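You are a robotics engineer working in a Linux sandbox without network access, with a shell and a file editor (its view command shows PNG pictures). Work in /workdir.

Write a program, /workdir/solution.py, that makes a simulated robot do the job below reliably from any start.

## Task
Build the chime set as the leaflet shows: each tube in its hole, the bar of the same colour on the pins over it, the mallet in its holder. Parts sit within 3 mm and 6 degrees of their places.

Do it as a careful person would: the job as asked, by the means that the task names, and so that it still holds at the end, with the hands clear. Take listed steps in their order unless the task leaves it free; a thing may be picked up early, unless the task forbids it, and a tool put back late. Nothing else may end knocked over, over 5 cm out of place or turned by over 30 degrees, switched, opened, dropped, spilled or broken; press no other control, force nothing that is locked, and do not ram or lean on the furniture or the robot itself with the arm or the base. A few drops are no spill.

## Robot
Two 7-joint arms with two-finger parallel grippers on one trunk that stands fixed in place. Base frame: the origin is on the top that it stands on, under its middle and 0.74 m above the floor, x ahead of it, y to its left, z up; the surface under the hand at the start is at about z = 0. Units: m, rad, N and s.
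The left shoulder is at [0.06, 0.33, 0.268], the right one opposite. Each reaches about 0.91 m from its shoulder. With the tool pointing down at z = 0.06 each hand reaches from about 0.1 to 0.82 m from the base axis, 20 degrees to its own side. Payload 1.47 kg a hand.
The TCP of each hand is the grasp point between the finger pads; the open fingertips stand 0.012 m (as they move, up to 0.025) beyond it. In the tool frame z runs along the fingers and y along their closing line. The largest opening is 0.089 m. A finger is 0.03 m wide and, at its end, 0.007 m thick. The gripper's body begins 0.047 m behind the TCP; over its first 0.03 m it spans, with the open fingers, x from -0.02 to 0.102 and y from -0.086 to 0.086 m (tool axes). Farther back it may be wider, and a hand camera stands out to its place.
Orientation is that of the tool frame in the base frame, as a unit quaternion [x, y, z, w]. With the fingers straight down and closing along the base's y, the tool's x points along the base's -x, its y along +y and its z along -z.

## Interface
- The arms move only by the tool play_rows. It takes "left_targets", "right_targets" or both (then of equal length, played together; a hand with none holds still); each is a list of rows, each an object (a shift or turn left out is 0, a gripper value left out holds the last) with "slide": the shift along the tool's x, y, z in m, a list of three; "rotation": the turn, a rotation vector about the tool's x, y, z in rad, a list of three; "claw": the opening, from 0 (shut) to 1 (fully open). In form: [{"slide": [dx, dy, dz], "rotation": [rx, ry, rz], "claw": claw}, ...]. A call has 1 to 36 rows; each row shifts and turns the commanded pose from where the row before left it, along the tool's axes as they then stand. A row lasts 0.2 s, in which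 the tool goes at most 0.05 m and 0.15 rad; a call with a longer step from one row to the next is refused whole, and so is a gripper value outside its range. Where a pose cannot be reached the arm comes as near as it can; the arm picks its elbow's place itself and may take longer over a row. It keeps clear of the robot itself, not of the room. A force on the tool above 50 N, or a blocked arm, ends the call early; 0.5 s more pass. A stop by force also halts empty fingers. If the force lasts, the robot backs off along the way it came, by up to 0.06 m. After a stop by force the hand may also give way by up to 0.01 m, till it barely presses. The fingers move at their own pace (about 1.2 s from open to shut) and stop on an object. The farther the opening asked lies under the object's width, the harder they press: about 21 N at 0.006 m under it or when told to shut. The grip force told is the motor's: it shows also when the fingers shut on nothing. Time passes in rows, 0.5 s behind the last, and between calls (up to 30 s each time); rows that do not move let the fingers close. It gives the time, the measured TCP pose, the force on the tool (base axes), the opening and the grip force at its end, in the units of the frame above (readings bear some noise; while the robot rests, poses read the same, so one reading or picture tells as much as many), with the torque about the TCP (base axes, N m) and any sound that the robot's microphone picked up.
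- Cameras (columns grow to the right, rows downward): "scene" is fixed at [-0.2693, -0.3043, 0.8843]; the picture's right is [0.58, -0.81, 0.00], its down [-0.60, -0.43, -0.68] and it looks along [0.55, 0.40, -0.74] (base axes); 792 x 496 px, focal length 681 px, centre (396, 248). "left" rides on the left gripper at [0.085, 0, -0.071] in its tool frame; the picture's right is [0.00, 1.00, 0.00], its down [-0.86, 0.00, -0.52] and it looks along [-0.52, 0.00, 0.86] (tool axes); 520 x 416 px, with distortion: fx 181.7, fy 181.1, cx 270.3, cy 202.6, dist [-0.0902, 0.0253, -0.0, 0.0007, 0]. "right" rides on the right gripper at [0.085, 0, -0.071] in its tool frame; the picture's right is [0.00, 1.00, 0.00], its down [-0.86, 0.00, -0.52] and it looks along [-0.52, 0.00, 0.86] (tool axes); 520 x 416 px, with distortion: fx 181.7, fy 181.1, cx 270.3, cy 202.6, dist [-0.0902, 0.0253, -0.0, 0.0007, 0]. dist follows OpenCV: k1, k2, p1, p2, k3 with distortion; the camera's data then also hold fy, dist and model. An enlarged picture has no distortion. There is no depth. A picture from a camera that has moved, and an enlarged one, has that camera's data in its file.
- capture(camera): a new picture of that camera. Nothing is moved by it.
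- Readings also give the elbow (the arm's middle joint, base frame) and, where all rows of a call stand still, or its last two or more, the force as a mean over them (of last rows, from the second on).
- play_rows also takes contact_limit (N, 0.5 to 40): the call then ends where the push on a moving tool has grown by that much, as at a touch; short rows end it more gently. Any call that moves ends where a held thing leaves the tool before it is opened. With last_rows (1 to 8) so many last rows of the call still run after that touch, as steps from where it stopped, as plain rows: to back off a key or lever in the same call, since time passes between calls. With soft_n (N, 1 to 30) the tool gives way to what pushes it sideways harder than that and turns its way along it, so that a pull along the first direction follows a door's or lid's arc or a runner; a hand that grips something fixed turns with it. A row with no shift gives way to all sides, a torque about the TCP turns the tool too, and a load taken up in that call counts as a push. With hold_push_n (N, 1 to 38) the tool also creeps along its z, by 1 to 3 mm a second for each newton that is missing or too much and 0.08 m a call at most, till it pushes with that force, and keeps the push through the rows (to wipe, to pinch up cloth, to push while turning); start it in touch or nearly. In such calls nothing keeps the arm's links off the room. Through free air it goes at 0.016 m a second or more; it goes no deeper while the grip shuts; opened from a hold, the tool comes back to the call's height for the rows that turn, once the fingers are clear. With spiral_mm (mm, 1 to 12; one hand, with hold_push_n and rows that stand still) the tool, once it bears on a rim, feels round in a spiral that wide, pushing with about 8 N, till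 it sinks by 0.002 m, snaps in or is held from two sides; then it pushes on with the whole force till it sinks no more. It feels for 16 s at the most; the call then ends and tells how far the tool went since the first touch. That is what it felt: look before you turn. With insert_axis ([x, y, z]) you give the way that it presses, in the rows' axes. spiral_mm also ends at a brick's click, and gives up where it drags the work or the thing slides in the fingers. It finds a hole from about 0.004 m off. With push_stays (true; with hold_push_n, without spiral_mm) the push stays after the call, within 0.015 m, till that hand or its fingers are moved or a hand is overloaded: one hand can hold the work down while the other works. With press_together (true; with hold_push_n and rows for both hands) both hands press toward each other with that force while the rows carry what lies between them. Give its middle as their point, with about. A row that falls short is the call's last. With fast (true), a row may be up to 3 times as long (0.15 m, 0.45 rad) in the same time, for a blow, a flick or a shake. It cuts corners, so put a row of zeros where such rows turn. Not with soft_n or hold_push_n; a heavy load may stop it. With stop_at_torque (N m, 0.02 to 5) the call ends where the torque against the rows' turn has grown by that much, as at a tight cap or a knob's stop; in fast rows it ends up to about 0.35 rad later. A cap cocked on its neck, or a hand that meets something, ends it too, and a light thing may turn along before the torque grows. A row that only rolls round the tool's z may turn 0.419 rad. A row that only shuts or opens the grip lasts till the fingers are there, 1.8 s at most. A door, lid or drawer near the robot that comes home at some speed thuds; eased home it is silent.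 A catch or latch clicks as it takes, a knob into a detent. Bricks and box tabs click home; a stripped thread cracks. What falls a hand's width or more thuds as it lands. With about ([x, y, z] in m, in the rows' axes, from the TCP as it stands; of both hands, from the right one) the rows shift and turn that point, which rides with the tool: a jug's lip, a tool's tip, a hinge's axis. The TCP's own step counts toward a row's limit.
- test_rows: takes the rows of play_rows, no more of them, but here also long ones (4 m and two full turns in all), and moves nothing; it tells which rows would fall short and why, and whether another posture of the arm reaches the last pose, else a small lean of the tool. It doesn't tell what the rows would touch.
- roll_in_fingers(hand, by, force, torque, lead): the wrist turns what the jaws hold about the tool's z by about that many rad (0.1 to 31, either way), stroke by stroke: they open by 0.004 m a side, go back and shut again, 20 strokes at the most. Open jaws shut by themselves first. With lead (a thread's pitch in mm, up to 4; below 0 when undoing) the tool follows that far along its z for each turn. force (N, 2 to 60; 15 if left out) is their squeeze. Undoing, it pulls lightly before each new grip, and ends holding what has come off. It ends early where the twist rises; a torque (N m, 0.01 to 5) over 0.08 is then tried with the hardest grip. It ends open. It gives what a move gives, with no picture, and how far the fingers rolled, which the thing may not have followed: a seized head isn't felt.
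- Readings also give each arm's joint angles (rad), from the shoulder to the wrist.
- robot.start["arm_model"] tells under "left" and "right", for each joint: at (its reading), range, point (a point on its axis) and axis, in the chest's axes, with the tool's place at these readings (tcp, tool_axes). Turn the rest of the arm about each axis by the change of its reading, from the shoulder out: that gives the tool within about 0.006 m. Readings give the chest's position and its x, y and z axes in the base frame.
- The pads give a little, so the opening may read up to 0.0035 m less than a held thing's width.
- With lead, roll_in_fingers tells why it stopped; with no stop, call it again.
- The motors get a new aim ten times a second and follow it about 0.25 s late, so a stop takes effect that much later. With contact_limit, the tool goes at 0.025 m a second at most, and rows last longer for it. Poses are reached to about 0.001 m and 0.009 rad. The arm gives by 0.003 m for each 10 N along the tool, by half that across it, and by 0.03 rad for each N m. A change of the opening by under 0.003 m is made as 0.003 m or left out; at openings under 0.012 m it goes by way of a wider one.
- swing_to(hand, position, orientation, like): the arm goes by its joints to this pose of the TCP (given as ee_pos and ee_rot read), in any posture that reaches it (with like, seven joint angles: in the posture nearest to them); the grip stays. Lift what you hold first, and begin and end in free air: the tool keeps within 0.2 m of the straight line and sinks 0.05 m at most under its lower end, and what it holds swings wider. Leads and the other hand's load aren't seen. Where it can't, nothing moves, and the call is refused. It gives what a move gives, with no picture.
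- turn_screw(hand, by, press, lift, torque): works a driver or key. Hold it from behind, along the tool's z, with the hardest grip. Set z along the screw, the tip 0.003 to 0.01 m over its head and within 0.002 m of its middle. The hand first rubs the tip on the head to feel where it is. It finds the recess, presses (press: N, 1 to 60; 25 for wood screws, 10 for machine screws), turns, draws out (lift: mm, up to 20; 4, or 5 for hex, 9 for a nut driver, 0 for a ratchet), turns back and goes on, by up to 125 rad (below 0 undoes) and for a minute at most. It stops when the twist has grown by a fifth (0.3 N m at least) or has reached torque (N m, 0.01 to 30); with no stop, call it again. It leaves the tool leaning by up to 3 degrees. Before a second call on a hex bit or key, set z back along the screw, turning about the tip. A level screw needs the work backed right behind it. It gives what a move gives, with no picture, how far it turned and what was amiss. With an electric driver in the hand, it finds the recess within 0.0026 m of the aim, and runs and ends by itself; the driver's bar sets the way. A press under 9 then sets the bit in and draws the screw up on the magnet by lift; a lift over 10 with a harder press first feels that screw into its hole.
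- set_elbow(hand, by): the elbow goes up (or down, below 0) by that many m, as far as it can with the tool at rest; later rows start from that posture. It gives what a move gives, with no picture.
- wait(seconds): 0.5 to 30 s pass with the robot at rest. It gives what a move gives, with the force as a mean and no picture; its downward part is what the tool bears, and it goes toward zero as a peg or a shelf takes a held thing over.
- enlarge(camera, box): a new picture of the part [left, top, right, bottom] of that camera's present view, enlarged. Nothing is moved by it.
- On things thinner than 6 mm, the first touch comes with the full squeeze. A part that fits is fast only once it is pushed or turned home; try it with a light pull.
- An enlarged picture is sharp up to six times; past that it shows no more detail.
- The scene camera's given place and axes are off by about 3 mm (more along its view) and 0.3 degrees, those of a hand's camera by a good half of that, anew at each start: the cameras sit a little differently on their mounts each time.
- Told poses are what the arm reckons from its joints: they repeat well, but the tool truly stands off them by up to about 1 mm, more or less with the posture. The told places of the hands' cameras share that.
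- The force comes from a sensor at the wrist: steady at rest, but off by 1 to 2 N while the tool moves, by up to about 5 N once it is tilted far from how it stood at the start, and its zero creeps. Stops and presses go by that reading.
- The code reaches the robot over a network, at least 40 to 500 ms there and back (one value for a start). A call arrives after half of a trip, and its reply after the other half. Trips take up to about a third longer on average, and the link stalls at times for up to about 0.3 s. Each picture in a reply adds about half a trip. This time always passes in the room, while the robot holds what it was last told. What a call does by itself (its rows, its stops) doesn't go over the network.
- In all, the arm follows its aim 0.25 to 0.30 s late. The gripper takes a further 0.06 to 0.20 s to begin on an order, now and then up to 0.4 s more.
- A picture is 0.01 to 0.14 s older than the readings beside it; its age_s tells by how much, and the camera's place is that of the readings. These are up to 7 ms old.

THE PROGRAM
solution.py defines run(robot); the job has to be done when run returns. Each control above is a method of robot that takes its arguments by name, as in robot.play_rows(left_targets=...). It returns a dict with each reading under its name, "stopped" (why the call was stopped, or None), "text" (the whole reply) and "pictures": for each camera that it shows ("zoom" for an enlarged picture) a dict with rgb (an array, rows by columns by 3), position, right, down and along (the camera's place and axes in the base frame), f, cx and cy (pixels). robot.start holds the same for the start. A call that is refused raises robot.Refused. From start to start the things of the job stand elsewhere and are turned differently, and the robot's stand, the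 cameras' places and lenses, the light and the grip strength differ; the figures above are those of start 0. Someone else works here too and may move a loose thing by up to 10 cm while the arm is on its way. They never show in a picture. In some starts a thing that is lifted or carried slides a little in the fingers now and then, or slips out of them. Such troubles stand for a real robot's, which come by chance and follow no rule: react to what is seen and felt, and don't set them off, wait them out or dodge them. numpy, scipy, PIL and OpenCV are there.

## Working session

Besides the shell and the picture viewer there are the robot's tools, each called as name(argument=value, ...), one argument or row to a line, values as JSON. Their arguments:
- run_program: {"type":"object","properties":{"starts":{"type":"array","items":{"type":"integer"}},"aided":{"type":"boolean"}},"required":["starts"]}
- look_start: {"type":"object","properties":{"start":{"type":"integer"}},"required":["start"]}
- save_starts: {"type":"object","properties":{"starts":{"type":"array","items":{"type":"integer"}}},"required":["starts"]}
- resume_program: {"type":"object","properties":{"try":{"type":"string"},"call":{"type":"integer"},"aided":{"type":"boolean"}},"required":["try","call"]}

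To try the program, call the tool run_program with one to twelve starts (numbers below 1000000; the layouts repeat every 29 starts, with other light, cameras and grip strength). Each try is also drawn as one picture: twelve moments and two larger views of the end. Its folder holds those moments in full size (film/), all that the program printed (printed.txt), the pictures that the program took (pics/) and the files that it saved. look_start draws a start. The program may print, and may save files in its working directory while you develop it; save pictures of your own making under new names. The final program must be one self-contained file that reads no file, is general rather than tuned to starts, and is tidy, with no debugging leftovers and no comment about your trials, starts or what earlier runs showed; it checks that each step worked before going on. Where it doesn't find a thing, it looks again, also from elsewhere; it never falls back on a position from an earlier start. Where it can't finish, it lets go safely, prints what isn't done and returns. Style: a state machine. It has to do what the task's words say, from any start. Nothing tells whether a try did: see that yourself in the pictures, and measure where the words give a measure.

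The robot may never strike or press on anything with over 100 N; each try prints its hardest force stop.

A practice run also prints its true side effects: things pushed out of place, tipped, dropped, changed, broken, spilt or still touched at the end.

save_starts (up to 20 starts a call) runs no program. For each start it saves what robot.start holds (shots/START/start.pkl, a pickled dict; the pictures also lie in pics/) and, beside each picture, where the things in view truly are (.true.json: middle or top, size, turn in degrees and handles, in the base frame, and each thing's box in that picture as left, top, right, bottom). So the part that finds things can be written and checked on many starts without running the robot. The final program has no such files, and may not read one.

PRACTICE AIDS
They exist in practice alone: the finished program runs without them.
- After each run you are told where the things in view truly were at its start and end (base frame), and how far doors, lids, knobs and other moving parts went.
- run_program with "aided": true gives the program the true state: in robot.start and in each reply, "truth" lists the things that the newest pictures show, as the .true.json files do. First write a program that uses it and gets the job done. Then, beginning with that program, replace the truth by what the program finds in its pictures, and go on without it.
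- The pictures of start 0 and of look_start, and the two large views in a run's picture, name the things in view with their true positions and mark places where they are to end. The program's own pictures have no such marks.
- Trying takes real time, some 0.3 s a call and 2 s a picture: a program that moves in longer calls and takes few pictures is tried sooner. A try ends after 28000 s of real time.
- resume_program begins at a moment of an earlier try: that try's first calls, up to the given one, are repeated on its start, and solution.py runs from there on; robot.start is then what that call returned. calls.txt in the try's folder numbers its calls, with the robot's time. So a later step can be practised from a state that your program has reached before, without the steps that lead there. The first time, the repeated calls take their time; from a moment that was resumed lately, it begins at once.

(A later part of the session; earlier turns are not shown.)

```bash
cd /workdir; wc -l src/*; cat src/a_*.py src/b_*.py
```

```text
  209 src/a_geometry.py
  229 src/b_things.py
  152 src/c_vision.py
  169 src/d_arm.py
  299 src/e_planner.py
  348 src/f_job.py
 1406 total
"""Builds the chime set: tubes into their holes, bars onto the pins, mallet into its holder.

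Lengths are in millimetres and angles in radians; poses are 4x4 matrices in the base frame.
Things are found by fitting their outlines to the pictures of the hand cameras. Moves are
checked against a model of the room and by the robot's own row test before they are played.
"""
import contextlib
import functools
import itertools
from collections import namedtuple

import cv2
import numpy as np
from scipy.spatial.transform import Rotation

# ---------------------------------------------------------------- the kit

Note = namedtuple("Note", "colour hues tube_length bar_length pin_span hole_y")
NOTES = (
    Note("red", (-25, 14), 75, 158, 43.7, 90),
    Note("orange", (15, 37), 66, 149, 41.25, 45),
    Note("yellow", (39, 70), 58, 141, 38.9, 0),
    Note("green", (78, 175), 48, 129, 35.7, -45),
    Note("blue", (195, 265), 42, 122, 33.7, -90),
)
WOOD_HUES = (18, 42)
BOARD_TOP, RACK_TOP, DECK_TOP = 12, 22, 86.5
HOLE_RADIUS, POST_RADIUS, POST_HEIGHT, PIN_TOP = 13.12, 6.3, 17.2, 29.5
HOLDER, HOLDER_RADIUS, HOLDER_DEPTH = np.array([50.0, -149, 4]), 4.7, 34
COLLAR_RADIUS, COLLAR_HEIGHT, BORE_RADIUS, TUBE_RADIUS, CHAMFER = 15.17, 12, 11.05, 12.5, 3.3
BAR_WIDTH, BAR_HEIGHT, BAR_HOLE_RADIUS = 26, 5, 2.75
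BALL_RADIUS, SHAFT_RADIUS, SHAFT_LENGTH = 11.75, 3.95, 165

# ---------------------------------------------------------------- geometry

X, Y, Z = np.eye(3)
DOWN = np.diag([-1.0, 1.0, -1.0])


def unit(v):
    return v / np.maximum(np.linalg.norm(v, axis=-1, keepdims=True), 1e-9)


def turn(vector):
    return cv2.Rodrigues(np.array(vector, float))[0]


def turn_vector(matrix):
    sine = (matrix - matrix.T)[(2, 0, 1), (1, 2, 0)] / 2
    if np.trace(matrix) < -0.9:
        return cv2.Rodrigues(matrix)[0].ravel()
    return unit(sine) * np.arctan2(np.linalg.norm(sine), (np.trace(matrix) - 1) / 2)


def turn_between(a, b):
    """The least turn that takes direction a to direction b."""
    normal = np.cross(a, b)
    return turn(unit(normal) * np.arctan2(np.linalg.norm(normal), a @ b))


def wrap(angle):
    return (angle + np.pi) % (2 * np.pi) - np.pi


def heading(angle):
    return np.array([np.cos(angle), np.sin(angle), 0.0])


def pose(position, rotation=np.eye(3)):
    matrix = np.eye(4)
    matrix[:3, :3], matrix[:3, 3] = rotation, position
    return matrix


def shifted(matrix, shift):
    return pose(matrix[:3, 3] + shift, matrix[:3, :3])


def inverse(matrix):
    return pose(-matrix[:3, 3] @ matrix[:3, :3], matrix[:3, :3].T)


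def apply(matrix, points):
    return np.asarray(points, float) @ matrix[:3, :3].T + matrix[:3, 3]


def distance(a, b):
    return np.linalg.norm(a[:3, 3] - b[:3, 3])


def tool_pose(position, yaw=0.0, pitch=0.0, roll=0.0):
    """With no turn the fingers point down, close along y, and the camera is on the robot's side."""
    return pose(position, turn(yaw * Z) @ turn(pitch * Y) @ turn(roll * X) @ DOWN)


def tool_angles(tool):
    r = tool[:3, :3] @ DOWN
    return np.array([np.arctan2(r[1, 0], r[0, 0]), -np.arcsin(r[2, 0]), np.arctan2(r[2, 1], r[2, 2])])


def lean(tool):
    return np.arccos(np.clip(-tool[2, 2], -1, 1))


def blend(a, b, share):
    """The pose that lies a share of the way from a to b."""
    spin = turn_vector(b[:3, :3] @ a[:3, :3].T)
    return pose(a[:3, 3] + share * (b - a)[:3, 3], turn(share * spin) @ a[:3, :3])


def between(waypoints, step, angle):
    """Poses along straight legs through the waypoints, at most step and angle apart."""
    path = [waypoints[0]]
    for a, b in zip(waypoints, waypoints[1:]):
        shift, spin = b[:3, 3] - a[:3, 3], turn_vector(b[:3, :3] @ a[:3, :3].T)
        count = int(np.ceil(max(np.linalg.norm(shift) / step, np.linalg.norm(spin) / angle) - 1e-3))
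        path += [pose(a[:3, 3] + shift * k / count, turn(spin * k / count) @ a[:3, :3]) for k in range(1, count + 1)]
    return path


def grid(step, reach_x, reach_y, reach_z=0):
    """Points in a box about the origin."""
    axes = [np.arange(-(r // step), r // step + 1) * step for r in (reach_x, reach_y, reach_z)]
    return np.stack(np.meshgrid(*axes, indexing="ij"), -1).reshape(-1, 3).astype(float)


Solid = namedtuple("Solid", "pose half round")


def box(x, y, z):
    """A box, given by its three ranges."""
    ranges = np.sort(np.array([x, y, z], float))
    return Solid(pose(ranges.mean(1)), np.diff(ranges)[:, 0] / 2, False)


def cylinder(x, y, radius, z):
    return box((x - radius, x + radius), (y - radius, y + radius), z)._replace(round=True)


def rod(start, end, radius):
    start, end = np.array(start, float), np.array(end, float)
    half = np.array([radius, radius, np.linalg.norm(end - start) / 2 + radius])
    return Solid(pose((start + end) / 2, turn_between(Z, unit(end - start))), half, True)


def placed(matrix, solids, grow=0):
    return [Solid(matrix @ s.pose, s.half + grow, s.round) for s in solids]


def balls(solids, least=3.5):
    """Balls (x, y, z, radius) that fill the solids."""
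    rows = []
    for solid in solids:
        radius = max(solid.half[0] if solid.round else solid.half.min(), least)
        spans = np.maximum(solid.half - radius, 0)
        axes = [np.linspace(-s, s, int(np.ceil(1.5 * s / radius)) + 1) for s in spans]
        rows += [[*apply(solid.pose, point), radius] for point in itertools.product(*axes)]
    return np.array(rows).reshape(-1, 4)


def carried(spheres, path):
    """Balls that ride on the tool, at each pose of a path."""
    path = np.array(path)
    centres = spheres[:, :3] @ path[:, :3, :3].transpose(0, 2, 1) + path[:, None, :3, 3]
    return np.dstack([centres, np.tile(spheres[:, 3], (len(path), 1))])


def clearance(spheres, solids, horizon=30):
    """The least gap between each ball and the solids, up to the horizon."""
    flat = spheres.reshape(-1, 4)
    gaps = np.full(len(flat), float(horizon))
    low = (flat[:, :3] - flat[:, 3:]).min(0) - horizon
    high = (flat[:, :3] + flat[:, 3:]).max(0) + horizon
    for solid in solids:
        centre, rotation = solid.pose[:3, 3], solid.pose[:3, :3]
        extent = np.abs(rotation) @ solid.half
        if (centre + extent < low).any() or (centre - extent > high).any():
            continue
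        x, y, z = np.abs(rotation.T @ (flat[:, :3] - centre).T)
        if solid.round:
            x = y = np.hypot(x, y) - solid.half[0]
            across = np.maximum(x, 0)
        else:
            x, y = x - solid.half[0], y - solid.half[1]
            across = np.hypot(np.maximum(x, 0), np.maximum(y, 0))
        z = z - solid.half[2]
        depth = np.minimum(np.maximum(np.maximum(x, y), z), 0)
        gaps = np.minimum(gaps, np.hypot(across, np.maximum(z, 0)) + depth - flat[:, 3])
    return gaps.reshape(spheres.shape[:-1])


def hidden(eye, points, solids):
    """Which points have a solid between them and the eye."""
    covered = np.zeros(len(points), bool)
    for solid in solids:
        half, rotation = solid.half - 0.4, solid.pose[:3, :3]
        origin = (eye - solid.pose[:3, 3]) @ rotation
        rays = (points - eye) @ rotation + 1e-9
        a, b = (-half - origin) / rays, (half - origin) / rays
        enter, leave = np.minimum(a, b).max(1), np.maximum(a, b).min(1)
        if solid.round:
            square = (rays[:, :2] ** 2).sum(1)
            middle = -(rays[:, :2] @ origin[:2]) / square
            chord = np.sqrt(np.maximum(middle ** 2 - (origin[:2] @ origin[:2] - half[0] ** 2) / square, 0))
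            enter, leave = np.maximum(enter, middle - chord), np.minimum(leave, middle + chord)
        covered |= (enter < leave) & (enter < 1) & (enter > 0)
    return covered


# ---------------------------------------------------------------- things and their outlines

# An edge point is a row: place, tangent, outward direction, and what tells inside from outside.
ANY, DARK, BRIGHT, TINT = range(4)


def arc(centre, radius, start, end, count, kind, outward=0):
    angles = start + (np.arange(count) + 0.5) / count * (end - start)
    radial = np.stack([np.cos(angles), np.sin(angles), np.zeros(count)], 1)
    tangent = radial[:, [1, 0, 2]] * (-1, 1, 0)
    return np.column_stack([centre + radius * radial, tangent, radial + outward * Z, np.full(count, kind)])


def circle(centre, radius, count, kind):
    return arc(np.array(centre, float), radius, 0, 2 * np.pi, count, kind)


def line(start, end, outward, count, kind):
    start, end = np.array(start, float), np.array(end, float)
    points = start + np.outer((np.arange(count) + 0.5) / count, end - start)
    return np.column_stack([points, np.tile([*unit(end - start), *outward, kind], (count, 1))])


def cylinder_outline(x, y, radius, low, high, eye, count, kind):
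    """The silhouette of a cylinder along z: the two sides, the high end and the low end."""
    facing = np.arctan2(eye[1] - y, eye[0] - x)
    spread = np.arccos(radius / max(np.hypot(eye[0] - x, eye[1] - y), radius))
    edges = []
    for side in (1, -1):
        outward = heading(facing + side * spread)
        foot = np.array([x, y, 0]) + radius * outward
        steps = int(np.clip(count * (high - low) / (3 * radius), 2, 1.5 * count))
        edges.append(line(foot + low * Z, foot + high * Z, outward, steps, kind)[:steps if spread else 0])
    for z, sense in ((high, 1), (low, -1)):
        end = facing + (2 * np.pi - spread if sense * (eye[2] - z) > 0 else -spread)
        steps = int(count * abs(end - facing - spread) / np.pi)
        edges.append(arc(np.array([x, y, z]), radius, facing + spread, end, steps, kind, sense))
    return edges


def ball_outline(centre, radius, eye, count, kind):
    sight = eye - centre
    share = radius / np.linalg.norm(sight)
    edges = circle(share * radius * Z, radius * np.sqrt(1 - share ** 2), count, kind)
    return moved_edges(pose(centre, turn_between(Z, unit(sight))), edges)


def box_outline(half_x, half_y, height, eye, spacing):
    """The edges of a flat, coloured box whose top is at z = 0; a side that shows has two."""
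    edges = []
    for outward, along, reach, span in ((X, Y, half_x, half_y), (Y, X, half_y, half_x)):
        for normal in (outward, -outward):
            start, end = (normal * reach + sense * along * (span - 2) for sense in (-1, 1))
            count = max(int(2 * span / spacing), 6)
            for z in (0, -height) if eye @ normal > reach else (0,):
                edges.append(line(start + z * Z, end + z * Z, normal, count // (1 + (eye @ normal > reach)), TINT))
    return edges


def moved_edges(matrix, edges):
    rotation = matrix[:3, :3].T
    return np.column_stack([apply(matrix, edges[:, :3]), edges[:, 3:6] @ rotation,
                            edges[:, 6:9] @ rotation, edges[:, 9]])


class Thing:
    """Something with a body of solids and an outline, both in its own axes."""
    hues = WOOD_HUES
    least_share = 0  # so much of the outline has to show for a full score
    body = ()
    pose = None

    def solids(self, grow=0):
        return [] if self.pose is None else placed(self.pose, self.body, grow)


class Frame(Thing):
    """Origin: the middle hole, on the deck."""
    name = "frame"

    def __init__(self):
        self.posts = [(side * note.pin_span, note.hole_y) for note in NOTES for side in (1, -1)]
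        self.body = [box((-68, 68), (-126, 126), (-12, 0)),
                     box((-68, 68), (124, 137), (-75, 6)), box((-68, 68), (-137, -124), (-75, 6)),
                     box((36, 64), (-161, -137), (-36, HOLDER[2]))]
        for x, y in self.posts:
            self.body += [cylinder(x, y, POST_RADIUS, (0, POST_HEIGHT)), cylinder(x, y, 2.4, (0, PIN_TOP))]

    def outline(self, eye):
        edges = [circle((0, note.hole_y, 0), HOLE_RADIUS, 20, DARK) for note in NOTES]
        for x, y in self.posts:
            edges += cylinder_outline(x, y, POST_RADIUS, 0, POST_HEIGHT, eye, 5, DARK)
        return edges + [circle(HOLDER, HOLDER_RADIUS, 20, DARK)]


class Leaflet(Thing):
    """A folded card. Origin: the middle of its front foot; it leans back toward +x."""
    name = "leaflet"
    ridge = np.array([71.0, 0, 297])
    face = pose(ridge / 2, turn_between(Z, unit(ridge)))
    body = [*placed(face, [box((0, 8), (-210, 210), (-153, 153))]), box((40, 110), (-210, 210), (0, 150)),
            box((68, 95), (-210, 210), (0, 297))]

    def outline(self, eye):
        left, right = 210 * Y, -210 * Y
        return [line(left, left + self.ridge, Y, 30, BRIGHT), line(right, right + self.ridge, -Y, 30, BRIGHT),
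                line(left + self.ridge, right + self.ridge, unit(self.ridge), 30, BRIGHT),
                line(left, right, -unit(self.ridge), 30, BRIGHT)]


class Bench(Thing):
    """The work board with its rack and the mallet's stand, and the furniture round it.

    Origin: on the table, under the frame's middle hole.
    """
    name = "bench"
    leaflet = pose((116, -9, 0))
    stand, stand_top = np.array([55.0, -359, BOARD_TOP]), 52
    supports = [box((-900, 900), (-900, 900), (-100, 0)), box((-100, 100), (-404, 386), (-5, BOARD_TOP)),
                box((-41, -29), (160, 376), (0, RACK_TOP)), box((29, 41), (160, 376), (0, RACK_TOP))]
    body = [cylinder(*stand[:2], 12.5, (0, stand_top)), box((229, 400), (-900, 900), (0, 900)),
            box((182, 240), (-487, -451), (115, 455)), box((90, 400), (595, 900), (0, 900)),
            box((135, 185), (-620, -570), (0, 900)), box((135, 185), (552, 600), (0, 900))]


class Part(Thing):
    """A thing that goes onto the frame: foot first, down by travel from the mouth of its seat.

    Its colour shows at mark. rests() lists the ways it can rest on a level surface, the usual one first,
    each with the shifts over which a patch of its colour leaves its place open.
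    """
    seat, foot, mark, travel = np.eye(4), np.zeros(3), np.zeros(3), 0
    sidestep = -22  # how far beside its seat it is held so that the seat shows in the picture
    play, least_share = 2.5, 0.6
    tries = 0


class Tube(Part):
    """Origin: the middle of the collar's top; z points from the foot to the collar."""
    sidestep = 0

    def __init__(self, note):
        self.name, self.hues = note.colour + " tube", note.hues
        self.length = note.tube_length
        self.body = [cylinder(0, 0, COLLAR_RADIUS, (-COLLAR_HEIGHT, 0)),
                     cylinder(0, 0, TUBE_RADIUS, (-self.length, -COLLAR_HEIGHT))]
        self.seat = pose((0, note.hole_y, COLLAR_HEIGHT))
        self.foot, self.mark, self.travel = -self.length * Z, -4 * Z, self.length - COLLAR_HEIGHT

    def lying(self, middle, direction):
        """The pose in which it lies on a surface at middle, with its collar toward the direction."""
        axis = unit(direction + Z * (COLLAR_RADIUS - TUBE_RADIUS) / self.travel)
        foot = middle - direction * self.length / 2 + TUBE_RADIUS * Z
        return pose(foot + axis * self.length, turn_between(Z, axis))

    def rests(self):
        lying = [self.lying(np.zeros(3), heading(angle)) for angle in np.radians(np.arange(0, 360, 15))]
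        return [(at, grid(2, 12, 12)) for at in (pose(self.length * Z), *lying, pose(np.zeros(3), DOWN))]

    def outline(self, eye):
        edges = cylinder_outline(0, 0, COLLAR_RADIUS, -COLLAR_HEIGHT, 0, eye, 20, TINT)
        side, other, _, foot = cylinder_outline(0, 0, TUBE_RADIUS, CHAMFER - self.length, -COLLAR_HEIGHT, eye, 12, ANY)
        edges += [side, other, foot]
        if unit(eye)[2] > 0.25:
            edges.append(circle((0, 0, 0), BORE_RADIUS, 28, DARK))
        return edges


class Bar(Part):
    """Origin: the middle of the top; x runs along the bar."""
    least_share = 0.8

    def __init__(self, note):
        self.name, self.hues = note.colour + " bar", note.hues
        self.length, self.pin_span = note.bar_length, note.pin_span
        self.body = [box((-self.length / 2, self.length / 2), (-BAR_WIDTH / 2, BAR_WIDTH / 2), (-BAR_HEIGHT, 0))]
        self.seat = pose((0, note.hole_y, POST_HEIGHT + BAR_HEIGHT))
        self.foot, self.travel = -BAR_HEIGHT * Z, PIN_TOP - POST_HEIGHT

    def rests(self):
        turns = [turn(angle * Z) for angle in np.radians(np.arange(0, 180, 5))]
        return [(pose(BAR_HEIGHT * Z, spin), grid(2.5, 70, 10) @ spin.T) for spin in turns]

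    def outline(self, eye):
        edges = box_outline(self.length / 2, BAR_WIDTH / 2, BAR_HEIGHT, eye, 5)
        return edges + [circle((side * self.pin_span, 0, 0), BAR_HOLE_RADIUS, 12, ANY) for side in (1, -1)]


class Mallet(Part):
    """Origin: the middle of the ball; z points from the shaft's foot to the ball."""
    name = "mallet"
    length, play = SHAFT_LENGTH, 3
    body = [cylinder(0, 0, SHAFT_RADIUS, (-length, 0)),
            *[cylinder(0, 0, np.sqrt(BALL_RADIUS ** 2 - z ** 2), (-z, z)) for z in (2, 7, 11)]]
    seat = pose(HOLDER + Z * (length - HOLDER_DEPTH))
    foot, mark, travel = -length * Z, -length / 2 * Z, HOLDER_DEPTH

    def rests(self):
        lying = turn_between(Z, unit(np.array([self.length, 0, BALL_RADIUS - SHAFT_RADIUS])))
        turns = [turn(angle * Z) for angle in np.radians(np.arange(0, 360, 4))]
        return [(pose(BALL_RADIUS * Z, spin @ lying), grid(2.5, 80, 5) @ spin.T) for spin in turns]

    def outline(self, eye):
        side, other, _, foot = cylinder_outline(0, 0, SHAFT_RADIUS, -self.length, -BALL_RADIUS, eye, 16, ANY)
        return [ball_outline(np.zeros(3), BALL_RADIUS, eye, 32, DARK), side, other, foot]


def fingertip(gap):
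    """How far the fingertips stand beyond the TCP at this opening."""
    return np.sqrt(55 ** 2 - (gap / 2 - 9) ** 2) - 29.7


def hand_body(gap):
    """The gripper in its tool frame: housing, camera, pads, finger backs and links."""
    tip, inner, swing = fingertip(gap), gap / 2, np.arcsin((gap / 2 - 9) / 55) + 0.385
    links = np.array([(0, 35, -91), (0, 35 + 50.5 * np.sin(swing), 50.5 * np.cos(swing) - 91),
                      (0, inner + 26, tip - 61), (0, inner + 10, tip - 46)])
    solids = [box((-22, 22), (-51, 51), (-47, -95)), box((-31, 31), (-55, 55), (-70, -135)),
              box((-40, 40), (-50, 50), (-100, -200)), box((-58, -30), (-17, 17), (-78, -123)),
              box((72, 111), (-16, 16), (-61, -98)), rod((35, 0, -120), (78, 0, -90), 12)]
    for side in (1, -1):
        joints = links * (1, side, 1)
        solids += [box((-15, 15), (side * inner, side * (inner + 7)), (tip - 39, tip)),
                   box((-8, 8), (side * (inner + 4), side * (inner + 14.5)), (tip - 45, tip - 8))]
        solids += [rod(a, b, 6.3) for a, b in zip(joints, joints[1:])]
        solids += [rod(joints[-1] + x * X, (x, side * 24, -64), 7) for x in (-7, 7)]
    return solids
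```

```bash
cd /workdir; cat src/c_*.py
```

```text
# ---------------------------------------------------------------- pictures

Match = namedtuple("Match", "pose quality seen")
NO_MATCH = Match(None, 0.0, 0)


class View:
    """A picture with its camera; bias is the shift and turn from the camera's told pose to its true one."""

    def __init__(self, picture, bias=np.zeros(6), blinds=()):
        axes = Rotation.from_matrix(np.array([picture[k] for k in ("right", "down", "along")]).T).as_matrix()
        self.eye, self.axes = 1000 * np.array(picture["position"]) + axes @ bias[:3], axes @ turn(bias[3:])
        self.focal = np.array([picture["f"], picture.get("fy", picture["f"])])
        self.centre = np.array([picture["cx"], picture["cy"]]) - 0.5
        self.distortion = picture.get("dist", (0, 0))[:2]
        self.rgb = cv2.GaussianBlur(np.asarray(picture["rgb"], np.float32), (0, 0), 0.8)
        self.size = np.array(self.rgb.shape[1::-1])
        self.blinds = list(blinds)
        self.layers = {}

    def project(self, points):
        local = (points - self.eye) @ self.axes
        flat = np.clip(local[..., :2] / np.maximum(local[..., 2:], 1), -3, 3)
        square = (flat ** 2).sum(-1, keepdims=True)
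        return flat * (1 + square * (self.distortion[0] + square * self.distortion[1])) * self.focal + self.centre

    def shows(self, points, border=3):
        pixels = self.project(points)
        return ((pixels > border) & (pixels < self.size - 1 - border)).all(-1)

    def sample(self, points, hues):
        """Red, green, blue and the chroma within a range of hues at these points."""
        if hues not in self.layers:
            hue, saturation, value = cv2.split(cv2.cvtColor(self.rgb, cv2.COLOR_RGB2HSV))
            outside = np.abs((hue - sum(hues) / 2 + 180) % 360 - 180) - (hues[1] - hues[0]) / 2
            self.layers[hues] = np.dstack([self.rgb, saturation * value * np.clip(0.5 - outside / 4, 0, 1)])
        pixels = self.project(points).astype(np.float32)
        return cv2.remap(self.layers[hues], pixels, None, cv2.INTER_LINEAR, borderMode=cv2.BORDER_REPLICATE)

    def edges(self, thing, at, others):
        """The thing's visible edge points at a pose, with their normals across the line of sight."""
        edges = moved_edges(at, np.vstack(thing.outline(apply(inverse(at), self.eye))))
        covered = hidden(self.eye, edges[:, :3], placed(at, thing.body) + self.blinds + others)
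        edges = edges[~covered & self.shows(edges[:, :3])]
        normals = unit(np.cross(edges[:, 3:6], edges[:, :3] - self.eye))
        normals *= np.sign((normals * edges[:, 6:9]).sum(1, keepdims=True))
        return edges[:, :3], normals, edges[:, 9].astype(int)

    def pixel_size(self, points):
        return np.linalg.norm(points - self.eye, axis=-1) / self.focal[0]


def tint(samples):
    return samples[..., 3] / (samples[..., :3].max(-1) + 20)


def contrast(inside, outside, kinds):
    """The colour step across edges, and how well (-1 to 1) it is of the kind expected."""
    change = outside - inside
    step = np.sqrt((change[..., :3] ** 2).sum(-1))
    level = (inside[..., :3] + outside[..., :3]).sum(-1) / 6 + 25
    plain, lighter = np.minimum(step / level / 0.35, 1), change[..., :3].sum(-1) / level / 0.7
    tinted = np.maximum(-change[..., 3] / level / 0.2, plain * np.clip(6 * tint(inside), 0.4, 0.6))
    return step, np.clip(np.choose(kinds[:, None], [plain, lighter, -lighter, tinted]), -1, 1)


def seek(view, thing, trials, others):
    """Trials are poses, each with shifts to try; gives the few poses at which the outline meets most contrast."""
    ranked = []
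    for at, shifts in trials:
        points, normals, kinds = view.edges(thing, at, others)
        if len(points) < 12:
            continue
        across = (np.maximum(1.5 * view.pixel_size(points), 1.5)[:, None] * normals)[:, None]
        points = points[:, None] + shifts
        _, fits = contrast(view.sample(points - across, thing.hues), view.sample(points + across, thing.hues), kinds)
        weights = np.where(kinds == ANY, 0.5, 1)
        scores = weights @ (fits * view.shows(points)) / (weights.sum() + 10)
        ranked.append((scores.max(), shifted(at, shifts[scores.argmax()])))
    return [at for _, at in sorted(ranked, key=lambda entry: -entry[0])[:3]]


def find_edges(view, hues, points, normals, kinds, reach):
    """How far along its normal each edge point finds its edge, and how surely."""
    pitch = np.maximum(reach / 10, 0.6 * view.pixel_size(points))
    steps = np.arange(-13, 14)
    profile = view.sample(points[:, None] + (normals * pitch[:, None])[:, None] * steps[:, None], hues)
    pairs = (profile[:, 1:] + profile[:, :-1]) / 2
    step, fits = contrast(pairs[:, :-3], pairs[:, 3:], kinds)
    before, peak, after = step[:, :-2], step[:, 1:-1], step[:, 2:]
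    sure = np.where((peak >= before) & (peak > after) & (peak > 5), np.maximum(fits[:, 1:-1], 0), 0)
    offsets = (steps[3:-3] + 0.5 * (before - after) / np.minimum(before - 2 * peak + after, -1e-6)) * pitch[:, None]
    offsets = np.where(sure > 0, offsets, 0)
    width = np.maximum(reach, 3 * pitch)[:, None]
    best = (sure * peak ** 0.3 * np.exp(-(offsets / width) ** 2)).argmax(1)
    rows = np.arange(len(points))
    return offsets[rows, best], sure[rows, best]


def fit(view, thing, start, spread, reach, others, axes=np.eye(3)):
    """Draws the outline onto the picture's edges, from a pose that is right to about reach.

    spread tells how far the pose may stray from start: three shifts and three turns (degrees) in axes.
    """
    scale = np.kron(np.eye(2), axes.T) / np.r_[spread[:3], np.radians(spread[3:])][:, None]
    prior = scale.T @ scale
    at = start
    for share in (1, 0.7, 0.5, 0.3, 0.2, 0.1, 0.1):
        points, normals, kinds = view.edges(thing, at, others)
        if len(points) < 12:
            return NO_MATCH
        offsets, sure = find_edges(view, thing.hues, points, normals, kinds, max(share * reach, 0.8))
        noise = 0.1 + 0.5 * view.pixel_size(points)
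        slopes = np.hstack([normals, np.cross(points - at[:3, 3], normals)])
        stray = np.r_[at[:3, 3] - start[:3, 3], turn_vector(at[:3, :3] @ start[:3, :3].T)]
        change = np.zeros(6)
        for softness in (0.5, 0.25, 0.12, 0.06, 0.03):
            misses = (offsets - slopes @ change) / (noise + softness * share * reach)
            weights = sure / (1 + misses ** 2) ** 1.5 / (2 * noise) ** 2
            change = np.linalg.solve(slopes.T @ (weights[:, None] * slopes) + prior,
                                     slopes.T @ (weights * offsets) - prior @ stray)
        at = pose(at[:3, 3] + change[:3], turn(change[3:]) @ at[:3, :3])
    agree = np.minimum(2 * sure, 1) * (np.abs(offsets - slopes @ change) < 2.5 * noise)
    weights = np.where(kinds == ANY, 0.5, 1)
    least = thing.least_share * (np.vstack(thing.outline(apply(inverse(at), view.eye)))[:, 9] != ANY).sum()
    inner = (points - normals * np.maximum(2 * view.pixel_size(points), 1.5)[:, None])[kinds == TINT]
    coloured = min((tint(view.sample(inner[None], thing.hues)) > 0.06).mean() / 0.3, 1) if len(inner) else 1
    return Match(at, (0.5 + coloured / 2) * (weights @ agree) / (max(weights.sum(), least) + 3), len(points))


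def best_of(matches):
    return max(matches, key=lambda match: match.quality, default=NO_MATCH)


def recognise(view, thing, trials, spread, others, axes=np.eye(3)):
    """The best fit from the most promising of the trials."""
    return best_of(fit(view, thing, at, spread, 3 + view.pixel_size(at[:3, 3]), others, axes)
                   for at in seek(view, thing, trials, others))


def patches(view, hues, centre, reach):
    """Points about the centre, at its height, where a patch of these hues stands out; the strongest first."""
    cells = centre + grid(3, reach, reach).reshape(2 * (reach // 3) + 1, -1, 3)
    plan = (tint(view.sample(cells, hues)) * view.shows(cells)) ** 2
    near, wide = cv2.GaussianBlur(plan, (0, 0), 2.5), cv2.GaussianBlur(plan, (0, 0), 4)
    flanks = [np.roll(wide, step, (0, 1)) + np.roll(wide, np.negative(step), (0, 1))
              for step in ((13, 0), (0, 13), (9, 9), (9, -9))]
    strength = near - 0.25 * np.max(flanks, 0) - 0.25 * np.mean(flanks, 0)
    peaks = (strength == cv2.dilate(strength, np.ones((11, 11)))) & (strength > 0.002)
    return cells[peaks][np.argsort(-strength[peaks])]
```

```bash
cd /workdir; cat src/d_*.py
```

```text
# ---------------------------------------------------------------- the arms

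FULL_OPENING = 89
CAMERA_PLACE = np.array([85.0, 0, -71])
CAMERA_AXES = np.array([[0, 1, 0], [-0.8553, 0, -0.5182], [-0.5182, 0, 0.8553]]).T
WRIST = [cylinder(0, 0, 46, (-170, -315))]
MAST = [cylinder(0, 0, 47, (0, 95)), box((-90, 72), (-27, 27), (90, 118)), rod((-10, 0, 120), (-164, 0, 700), 24)]
STAND = MAST + [cylinder(60, y, radius, z) for y in (330, -330) for radius, z in ((64, (0, 12)), (54, (0, 330)))]
# Balls round the forearm: how far back from the wrist, out along the elbow's axis, out along the wrist's, radius.
FOREARM = np.array([(290, 85, 0, 48), (235, 75, 0, 48), (225, 0, 0, 48), (165, 0, 0, 44),
                    (105, 0, 20, 46), (60, 0, 68, 42), (0, 0, 68, 44), (0, 0, 0, 46)])


def rows_along(path, gap=None):
    """The rows that take the tool along a path of poses."""
    rows = []
    for a, b in zip(path, path[1:]):
        step = inverse(a) @ b
        rows.append({"slide": (step[:3, 3] / 1000).round(6).tolist(), "rotation": turn_vector(step[:3, :3]).round(6).tolist()})
        if gap is not None:
            rows[-1]["claw"] = min(gap / FULL_OPENING, 1)
    return rows


class Arm:
    """One arm: its readings, its kinematics, its moves and its camera."""

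    def __init__(self, robot, side):
        self.robot, self.side = robot, side
        model = robot.start["arm_model"][side]
        chest = pose(1000 * np.array(robot.start["chest position"]), np.array(robot.start["chest axes"]).T)
        self.rest_joints, self.limits = np.array(model["at"]), np.array(model["range"])
        self.limits[3, 1] += 0.3  # the robot gets round this limit by swinging the elbow aside
        self.axes = unit(np.array(model["axis"]) @ chest[:3, :3].T)
        self.points = apply(chest, 1000 * np.array(model["point"]))
        self.rest_tool = chest @ pose(1000 * np.array(model["tcp"]), turn(turn_vector(np.array(model["tool_axes"]).T)))
        self.shoulder, self.sign = self.points[1], 1 if side == "left" else -1
        self.parking = tool_pose((280, self.sign * 478, 340), -self.sign * np.pi / 2)
        self.lens = {k: v for k, v in robot.start["pictures"][side].items() if k not in ("position", "right", "down", "along")}
        self.bias = np.zeros(6)
        self.aim = None
        self.read(robot.start)

    def read(self, reply):
        side = self.side
        self.tool = pose(1000 * np.array(reply[side + "_ee_pos"]), Rotation.from_quat(reply[side + "_ee_rot"]).as_matrix())
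        self.joints = np.array(reply[side + "_joint angles"])
        self.gap = 1000 * reply[side + "_finger_gap"]
        self.force = np.array(reply[side + "_contact_force"])
        # Rows start from the commanded pose, about which the measured one scatters.
        steady = self.aim is not None and not reply["stopped"] and distance(self.aim, self.tool) < 3
        self.aim = blend(self.aim, self.tool, 0.5) if steady else self.tool
        return reply["stopped"]

    def parked(self):
        return distance(self.tool, self.parking) < 5

    def kinematics(self, joints):
        """The tool's pose, and the points and axes of the joints."""
        rotation, shift = np.eye(3), np.zeros(3)
        points, axes = np.empty((7, 3)), np.empty((7, 3))
        for k, change in enumerate(joints - self.rest_joints):
            points[k], axes[k] = rotation @ self.points[k] + shift, rotation @ self.axes[k]
            rotation = rotation @ turn(self.axes[k] * change)
            shift = points[k] - rotation @ self.points[k]
        return pose(shift, rotation) @ self.rest_tool, points, axes

    def track(self, joints, target):
        """The joints after the least change that takes the tool to a nearby target."""
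        tool, points, axes = self.kinematics(joints)
        error = np.r_[(target - tool)[:3, 3] / 1000, turn_vector(target[:3, :3] @ tool[:3, :3].T)]
        slopes = np.hstack([np.cross(axes, tool[:3, 3] - points) / 1000, axes]).T
        return joints + slopes.T @ np.linalg.solve(slopes @ slopes.T + 1e-5 * np.eye(6), error)

    def follow(self, joints, waypoints):
        """The joints at the end of a move and balls round the links on the way, or None if out of reach."""
        low, high = np.minimum(self.limits[:, 0] + 0.08, joints - 0.02), np.maximum(self.limits[:, 1] - 0.08, joints + 0.02)
        links = []
        for target in between(waypoints, 25, 0.12):
            joints = self.track(joints, target)
            tool, points, axes = self.kinematics(joints)
            if (joints < low).any() or (joints > high).any() or distance(tool, target) > 10:
                return None
            elbow, wrist = points[3], points[5]
            ways = np.array([axes[4] * np.sign(axes[4] @ (elbow - wrist)), self.sign * axes[3], self.sign * axes[5]])
            links += [np.column_stack([wrist + FOREARM[:, :3] @ ways, FOREARM[:, 3]]),
                      [[*(elbow + out * ways[1]), 50] for out in (-35, 30, 85)]]
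        return joints, np.vstack(links)

    def outward(self, tool):
        """From the shoulder to the wrist, seen from above."""
        return (tool[:3, 3] - 200 * tool[:3, 2] - self.shoulder)[:2]

    def twist(self, tool):
        """How far the hand is turned from the middle of its range, in which the camera faces away from the shoulder."""
        x, y = self.outward(tool)
        return wrap(tool_angles(tool)[0] + np.pi - np.arctan2(y, x))

    def turns(self, joints, start, goal):
        """The changes of yaw, pitch and roll from start to goal that do not wind the wrist up; the best first."""
        change = wrap(tool_angles(goal) - tool_angles(start))
        wound = self.sign * joints[6] + wrap(self.twist(start) - self.sign * joints[6])
        a, b = self.outward(start), self.outward(goal)
        sweep = np.arctan2(b[1], b[0]) - np.arctan2(a[1], a[0])
        twist = self.twist(goal)
        return [np.array([end - wound + sweep, *change[1:]])
                for end in (twist, twist - 2 * np.pi * np.sign(twist)) if abs(end) < 3.5]

    def effort(self, tool):
        """How awkward a pose is: very near or far, or with the camera toward the arm's own base."""
        reach, twist = np.linalg.norm(self.outward(tool)), abs(self.twist(tool))
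        return max(200 - reach, 0) / 50 + max(reach - 450, 0) / 150 + 0.08 * twist ** 2 + 1.5 * max(twist - 2.3, 0)

    def raise_elbow(self):
        """Undoes the sideways drift of the elbow."""
        if abs(self.joints[2]) > 0.6:
            with contextlib.suppress(self.robot.Refused):
                self.read(self.robot.set_elbow(hand=self.side, by=0.3))

    def allows(self, waypoints):
        """Asks the robot whether the arm gets through these poses."""
        rows = rows_along(between([self.aim] + waypoints, 500, 1.5))
        try:
            return not rows or "every row is in reach" in self.robot.test_rows(**{self.side + "_targets": rows})
        except self.robot.Refused:
            return False

    def play(self, path, gap=None, **options):
        """Plays a row to each pose of a path; returns why the robot stopped early, if it did."""
        for first in range(0, len(path), 36):
            stretch = [self.aim, *path[first:first + 36]]
            self.aim = stretch[-1]
            stopped = self.read(self.robot.play_rows(**{self.side + "_targets": rows_along(stretch, gap)}, **options))
            if stopped:
                return stopped
        return None

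    def move(self, waypoints, step=42, gap=None, **options):
        """Goes through the waypoints, pausing at each corner so that it is not cut."""
        path = [self.aim]
        for waypoint in waypoints:
            leg = between([path[-1], waypoint], step, 0.14)[1:]
            if leg and len(path) > 1 and unit((waypoint - path[-1])[:3, 3]) @ unit((path[-1] - path[-2])[:3, 3]) < 0.8:
                path.append(path[-1])
            path += leg
        return self.play(path[1:], gap, **options)

    def set_gap(self, gap):
        return self.play([self.aim], gap)

    def look(self, points, least_span=0.0):
        """A picture enlarged to the part of the view in which the points lie; None if they are outside it."""
        axes = self.tool[:3, :3] @ CAMERA_AXES
        whole = View(dict(self.lens, position=apply(self.tool, CAMERA_PLACE) / 1000,
                          right=axes[:, 0], down=axes[:, 1], along=axes[:, 2]), self.bias)
        pixels = np.clip(whole.project(np.array(points, float)), 0, whole.size)
        low, high = pixels.min(0), pixels.max(0)
        if (high - low).min() < 2:
            return None
        half = whole.size / 2 * np.clip(((high - low) / whole.size).max(), max(least_span, 1 / 6), 1)
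        middle = np.clip((low + high) / 2, half, whole.size - half)
        if half[0] > 0.4 * whole.size[0]:
            picture = self.robot.capture(camera=self.side)["pictures"][self.side]
        else:
            window = np.r_[middle - half, middle + half].round().astype(int).tolist()
            picture = self.robot.enlarge(camera=self.side, box=window)["pictures"]["zoom"]
        return View(picture, self.bias, placed(self.tool, hand_body(self.gap), 1))
```

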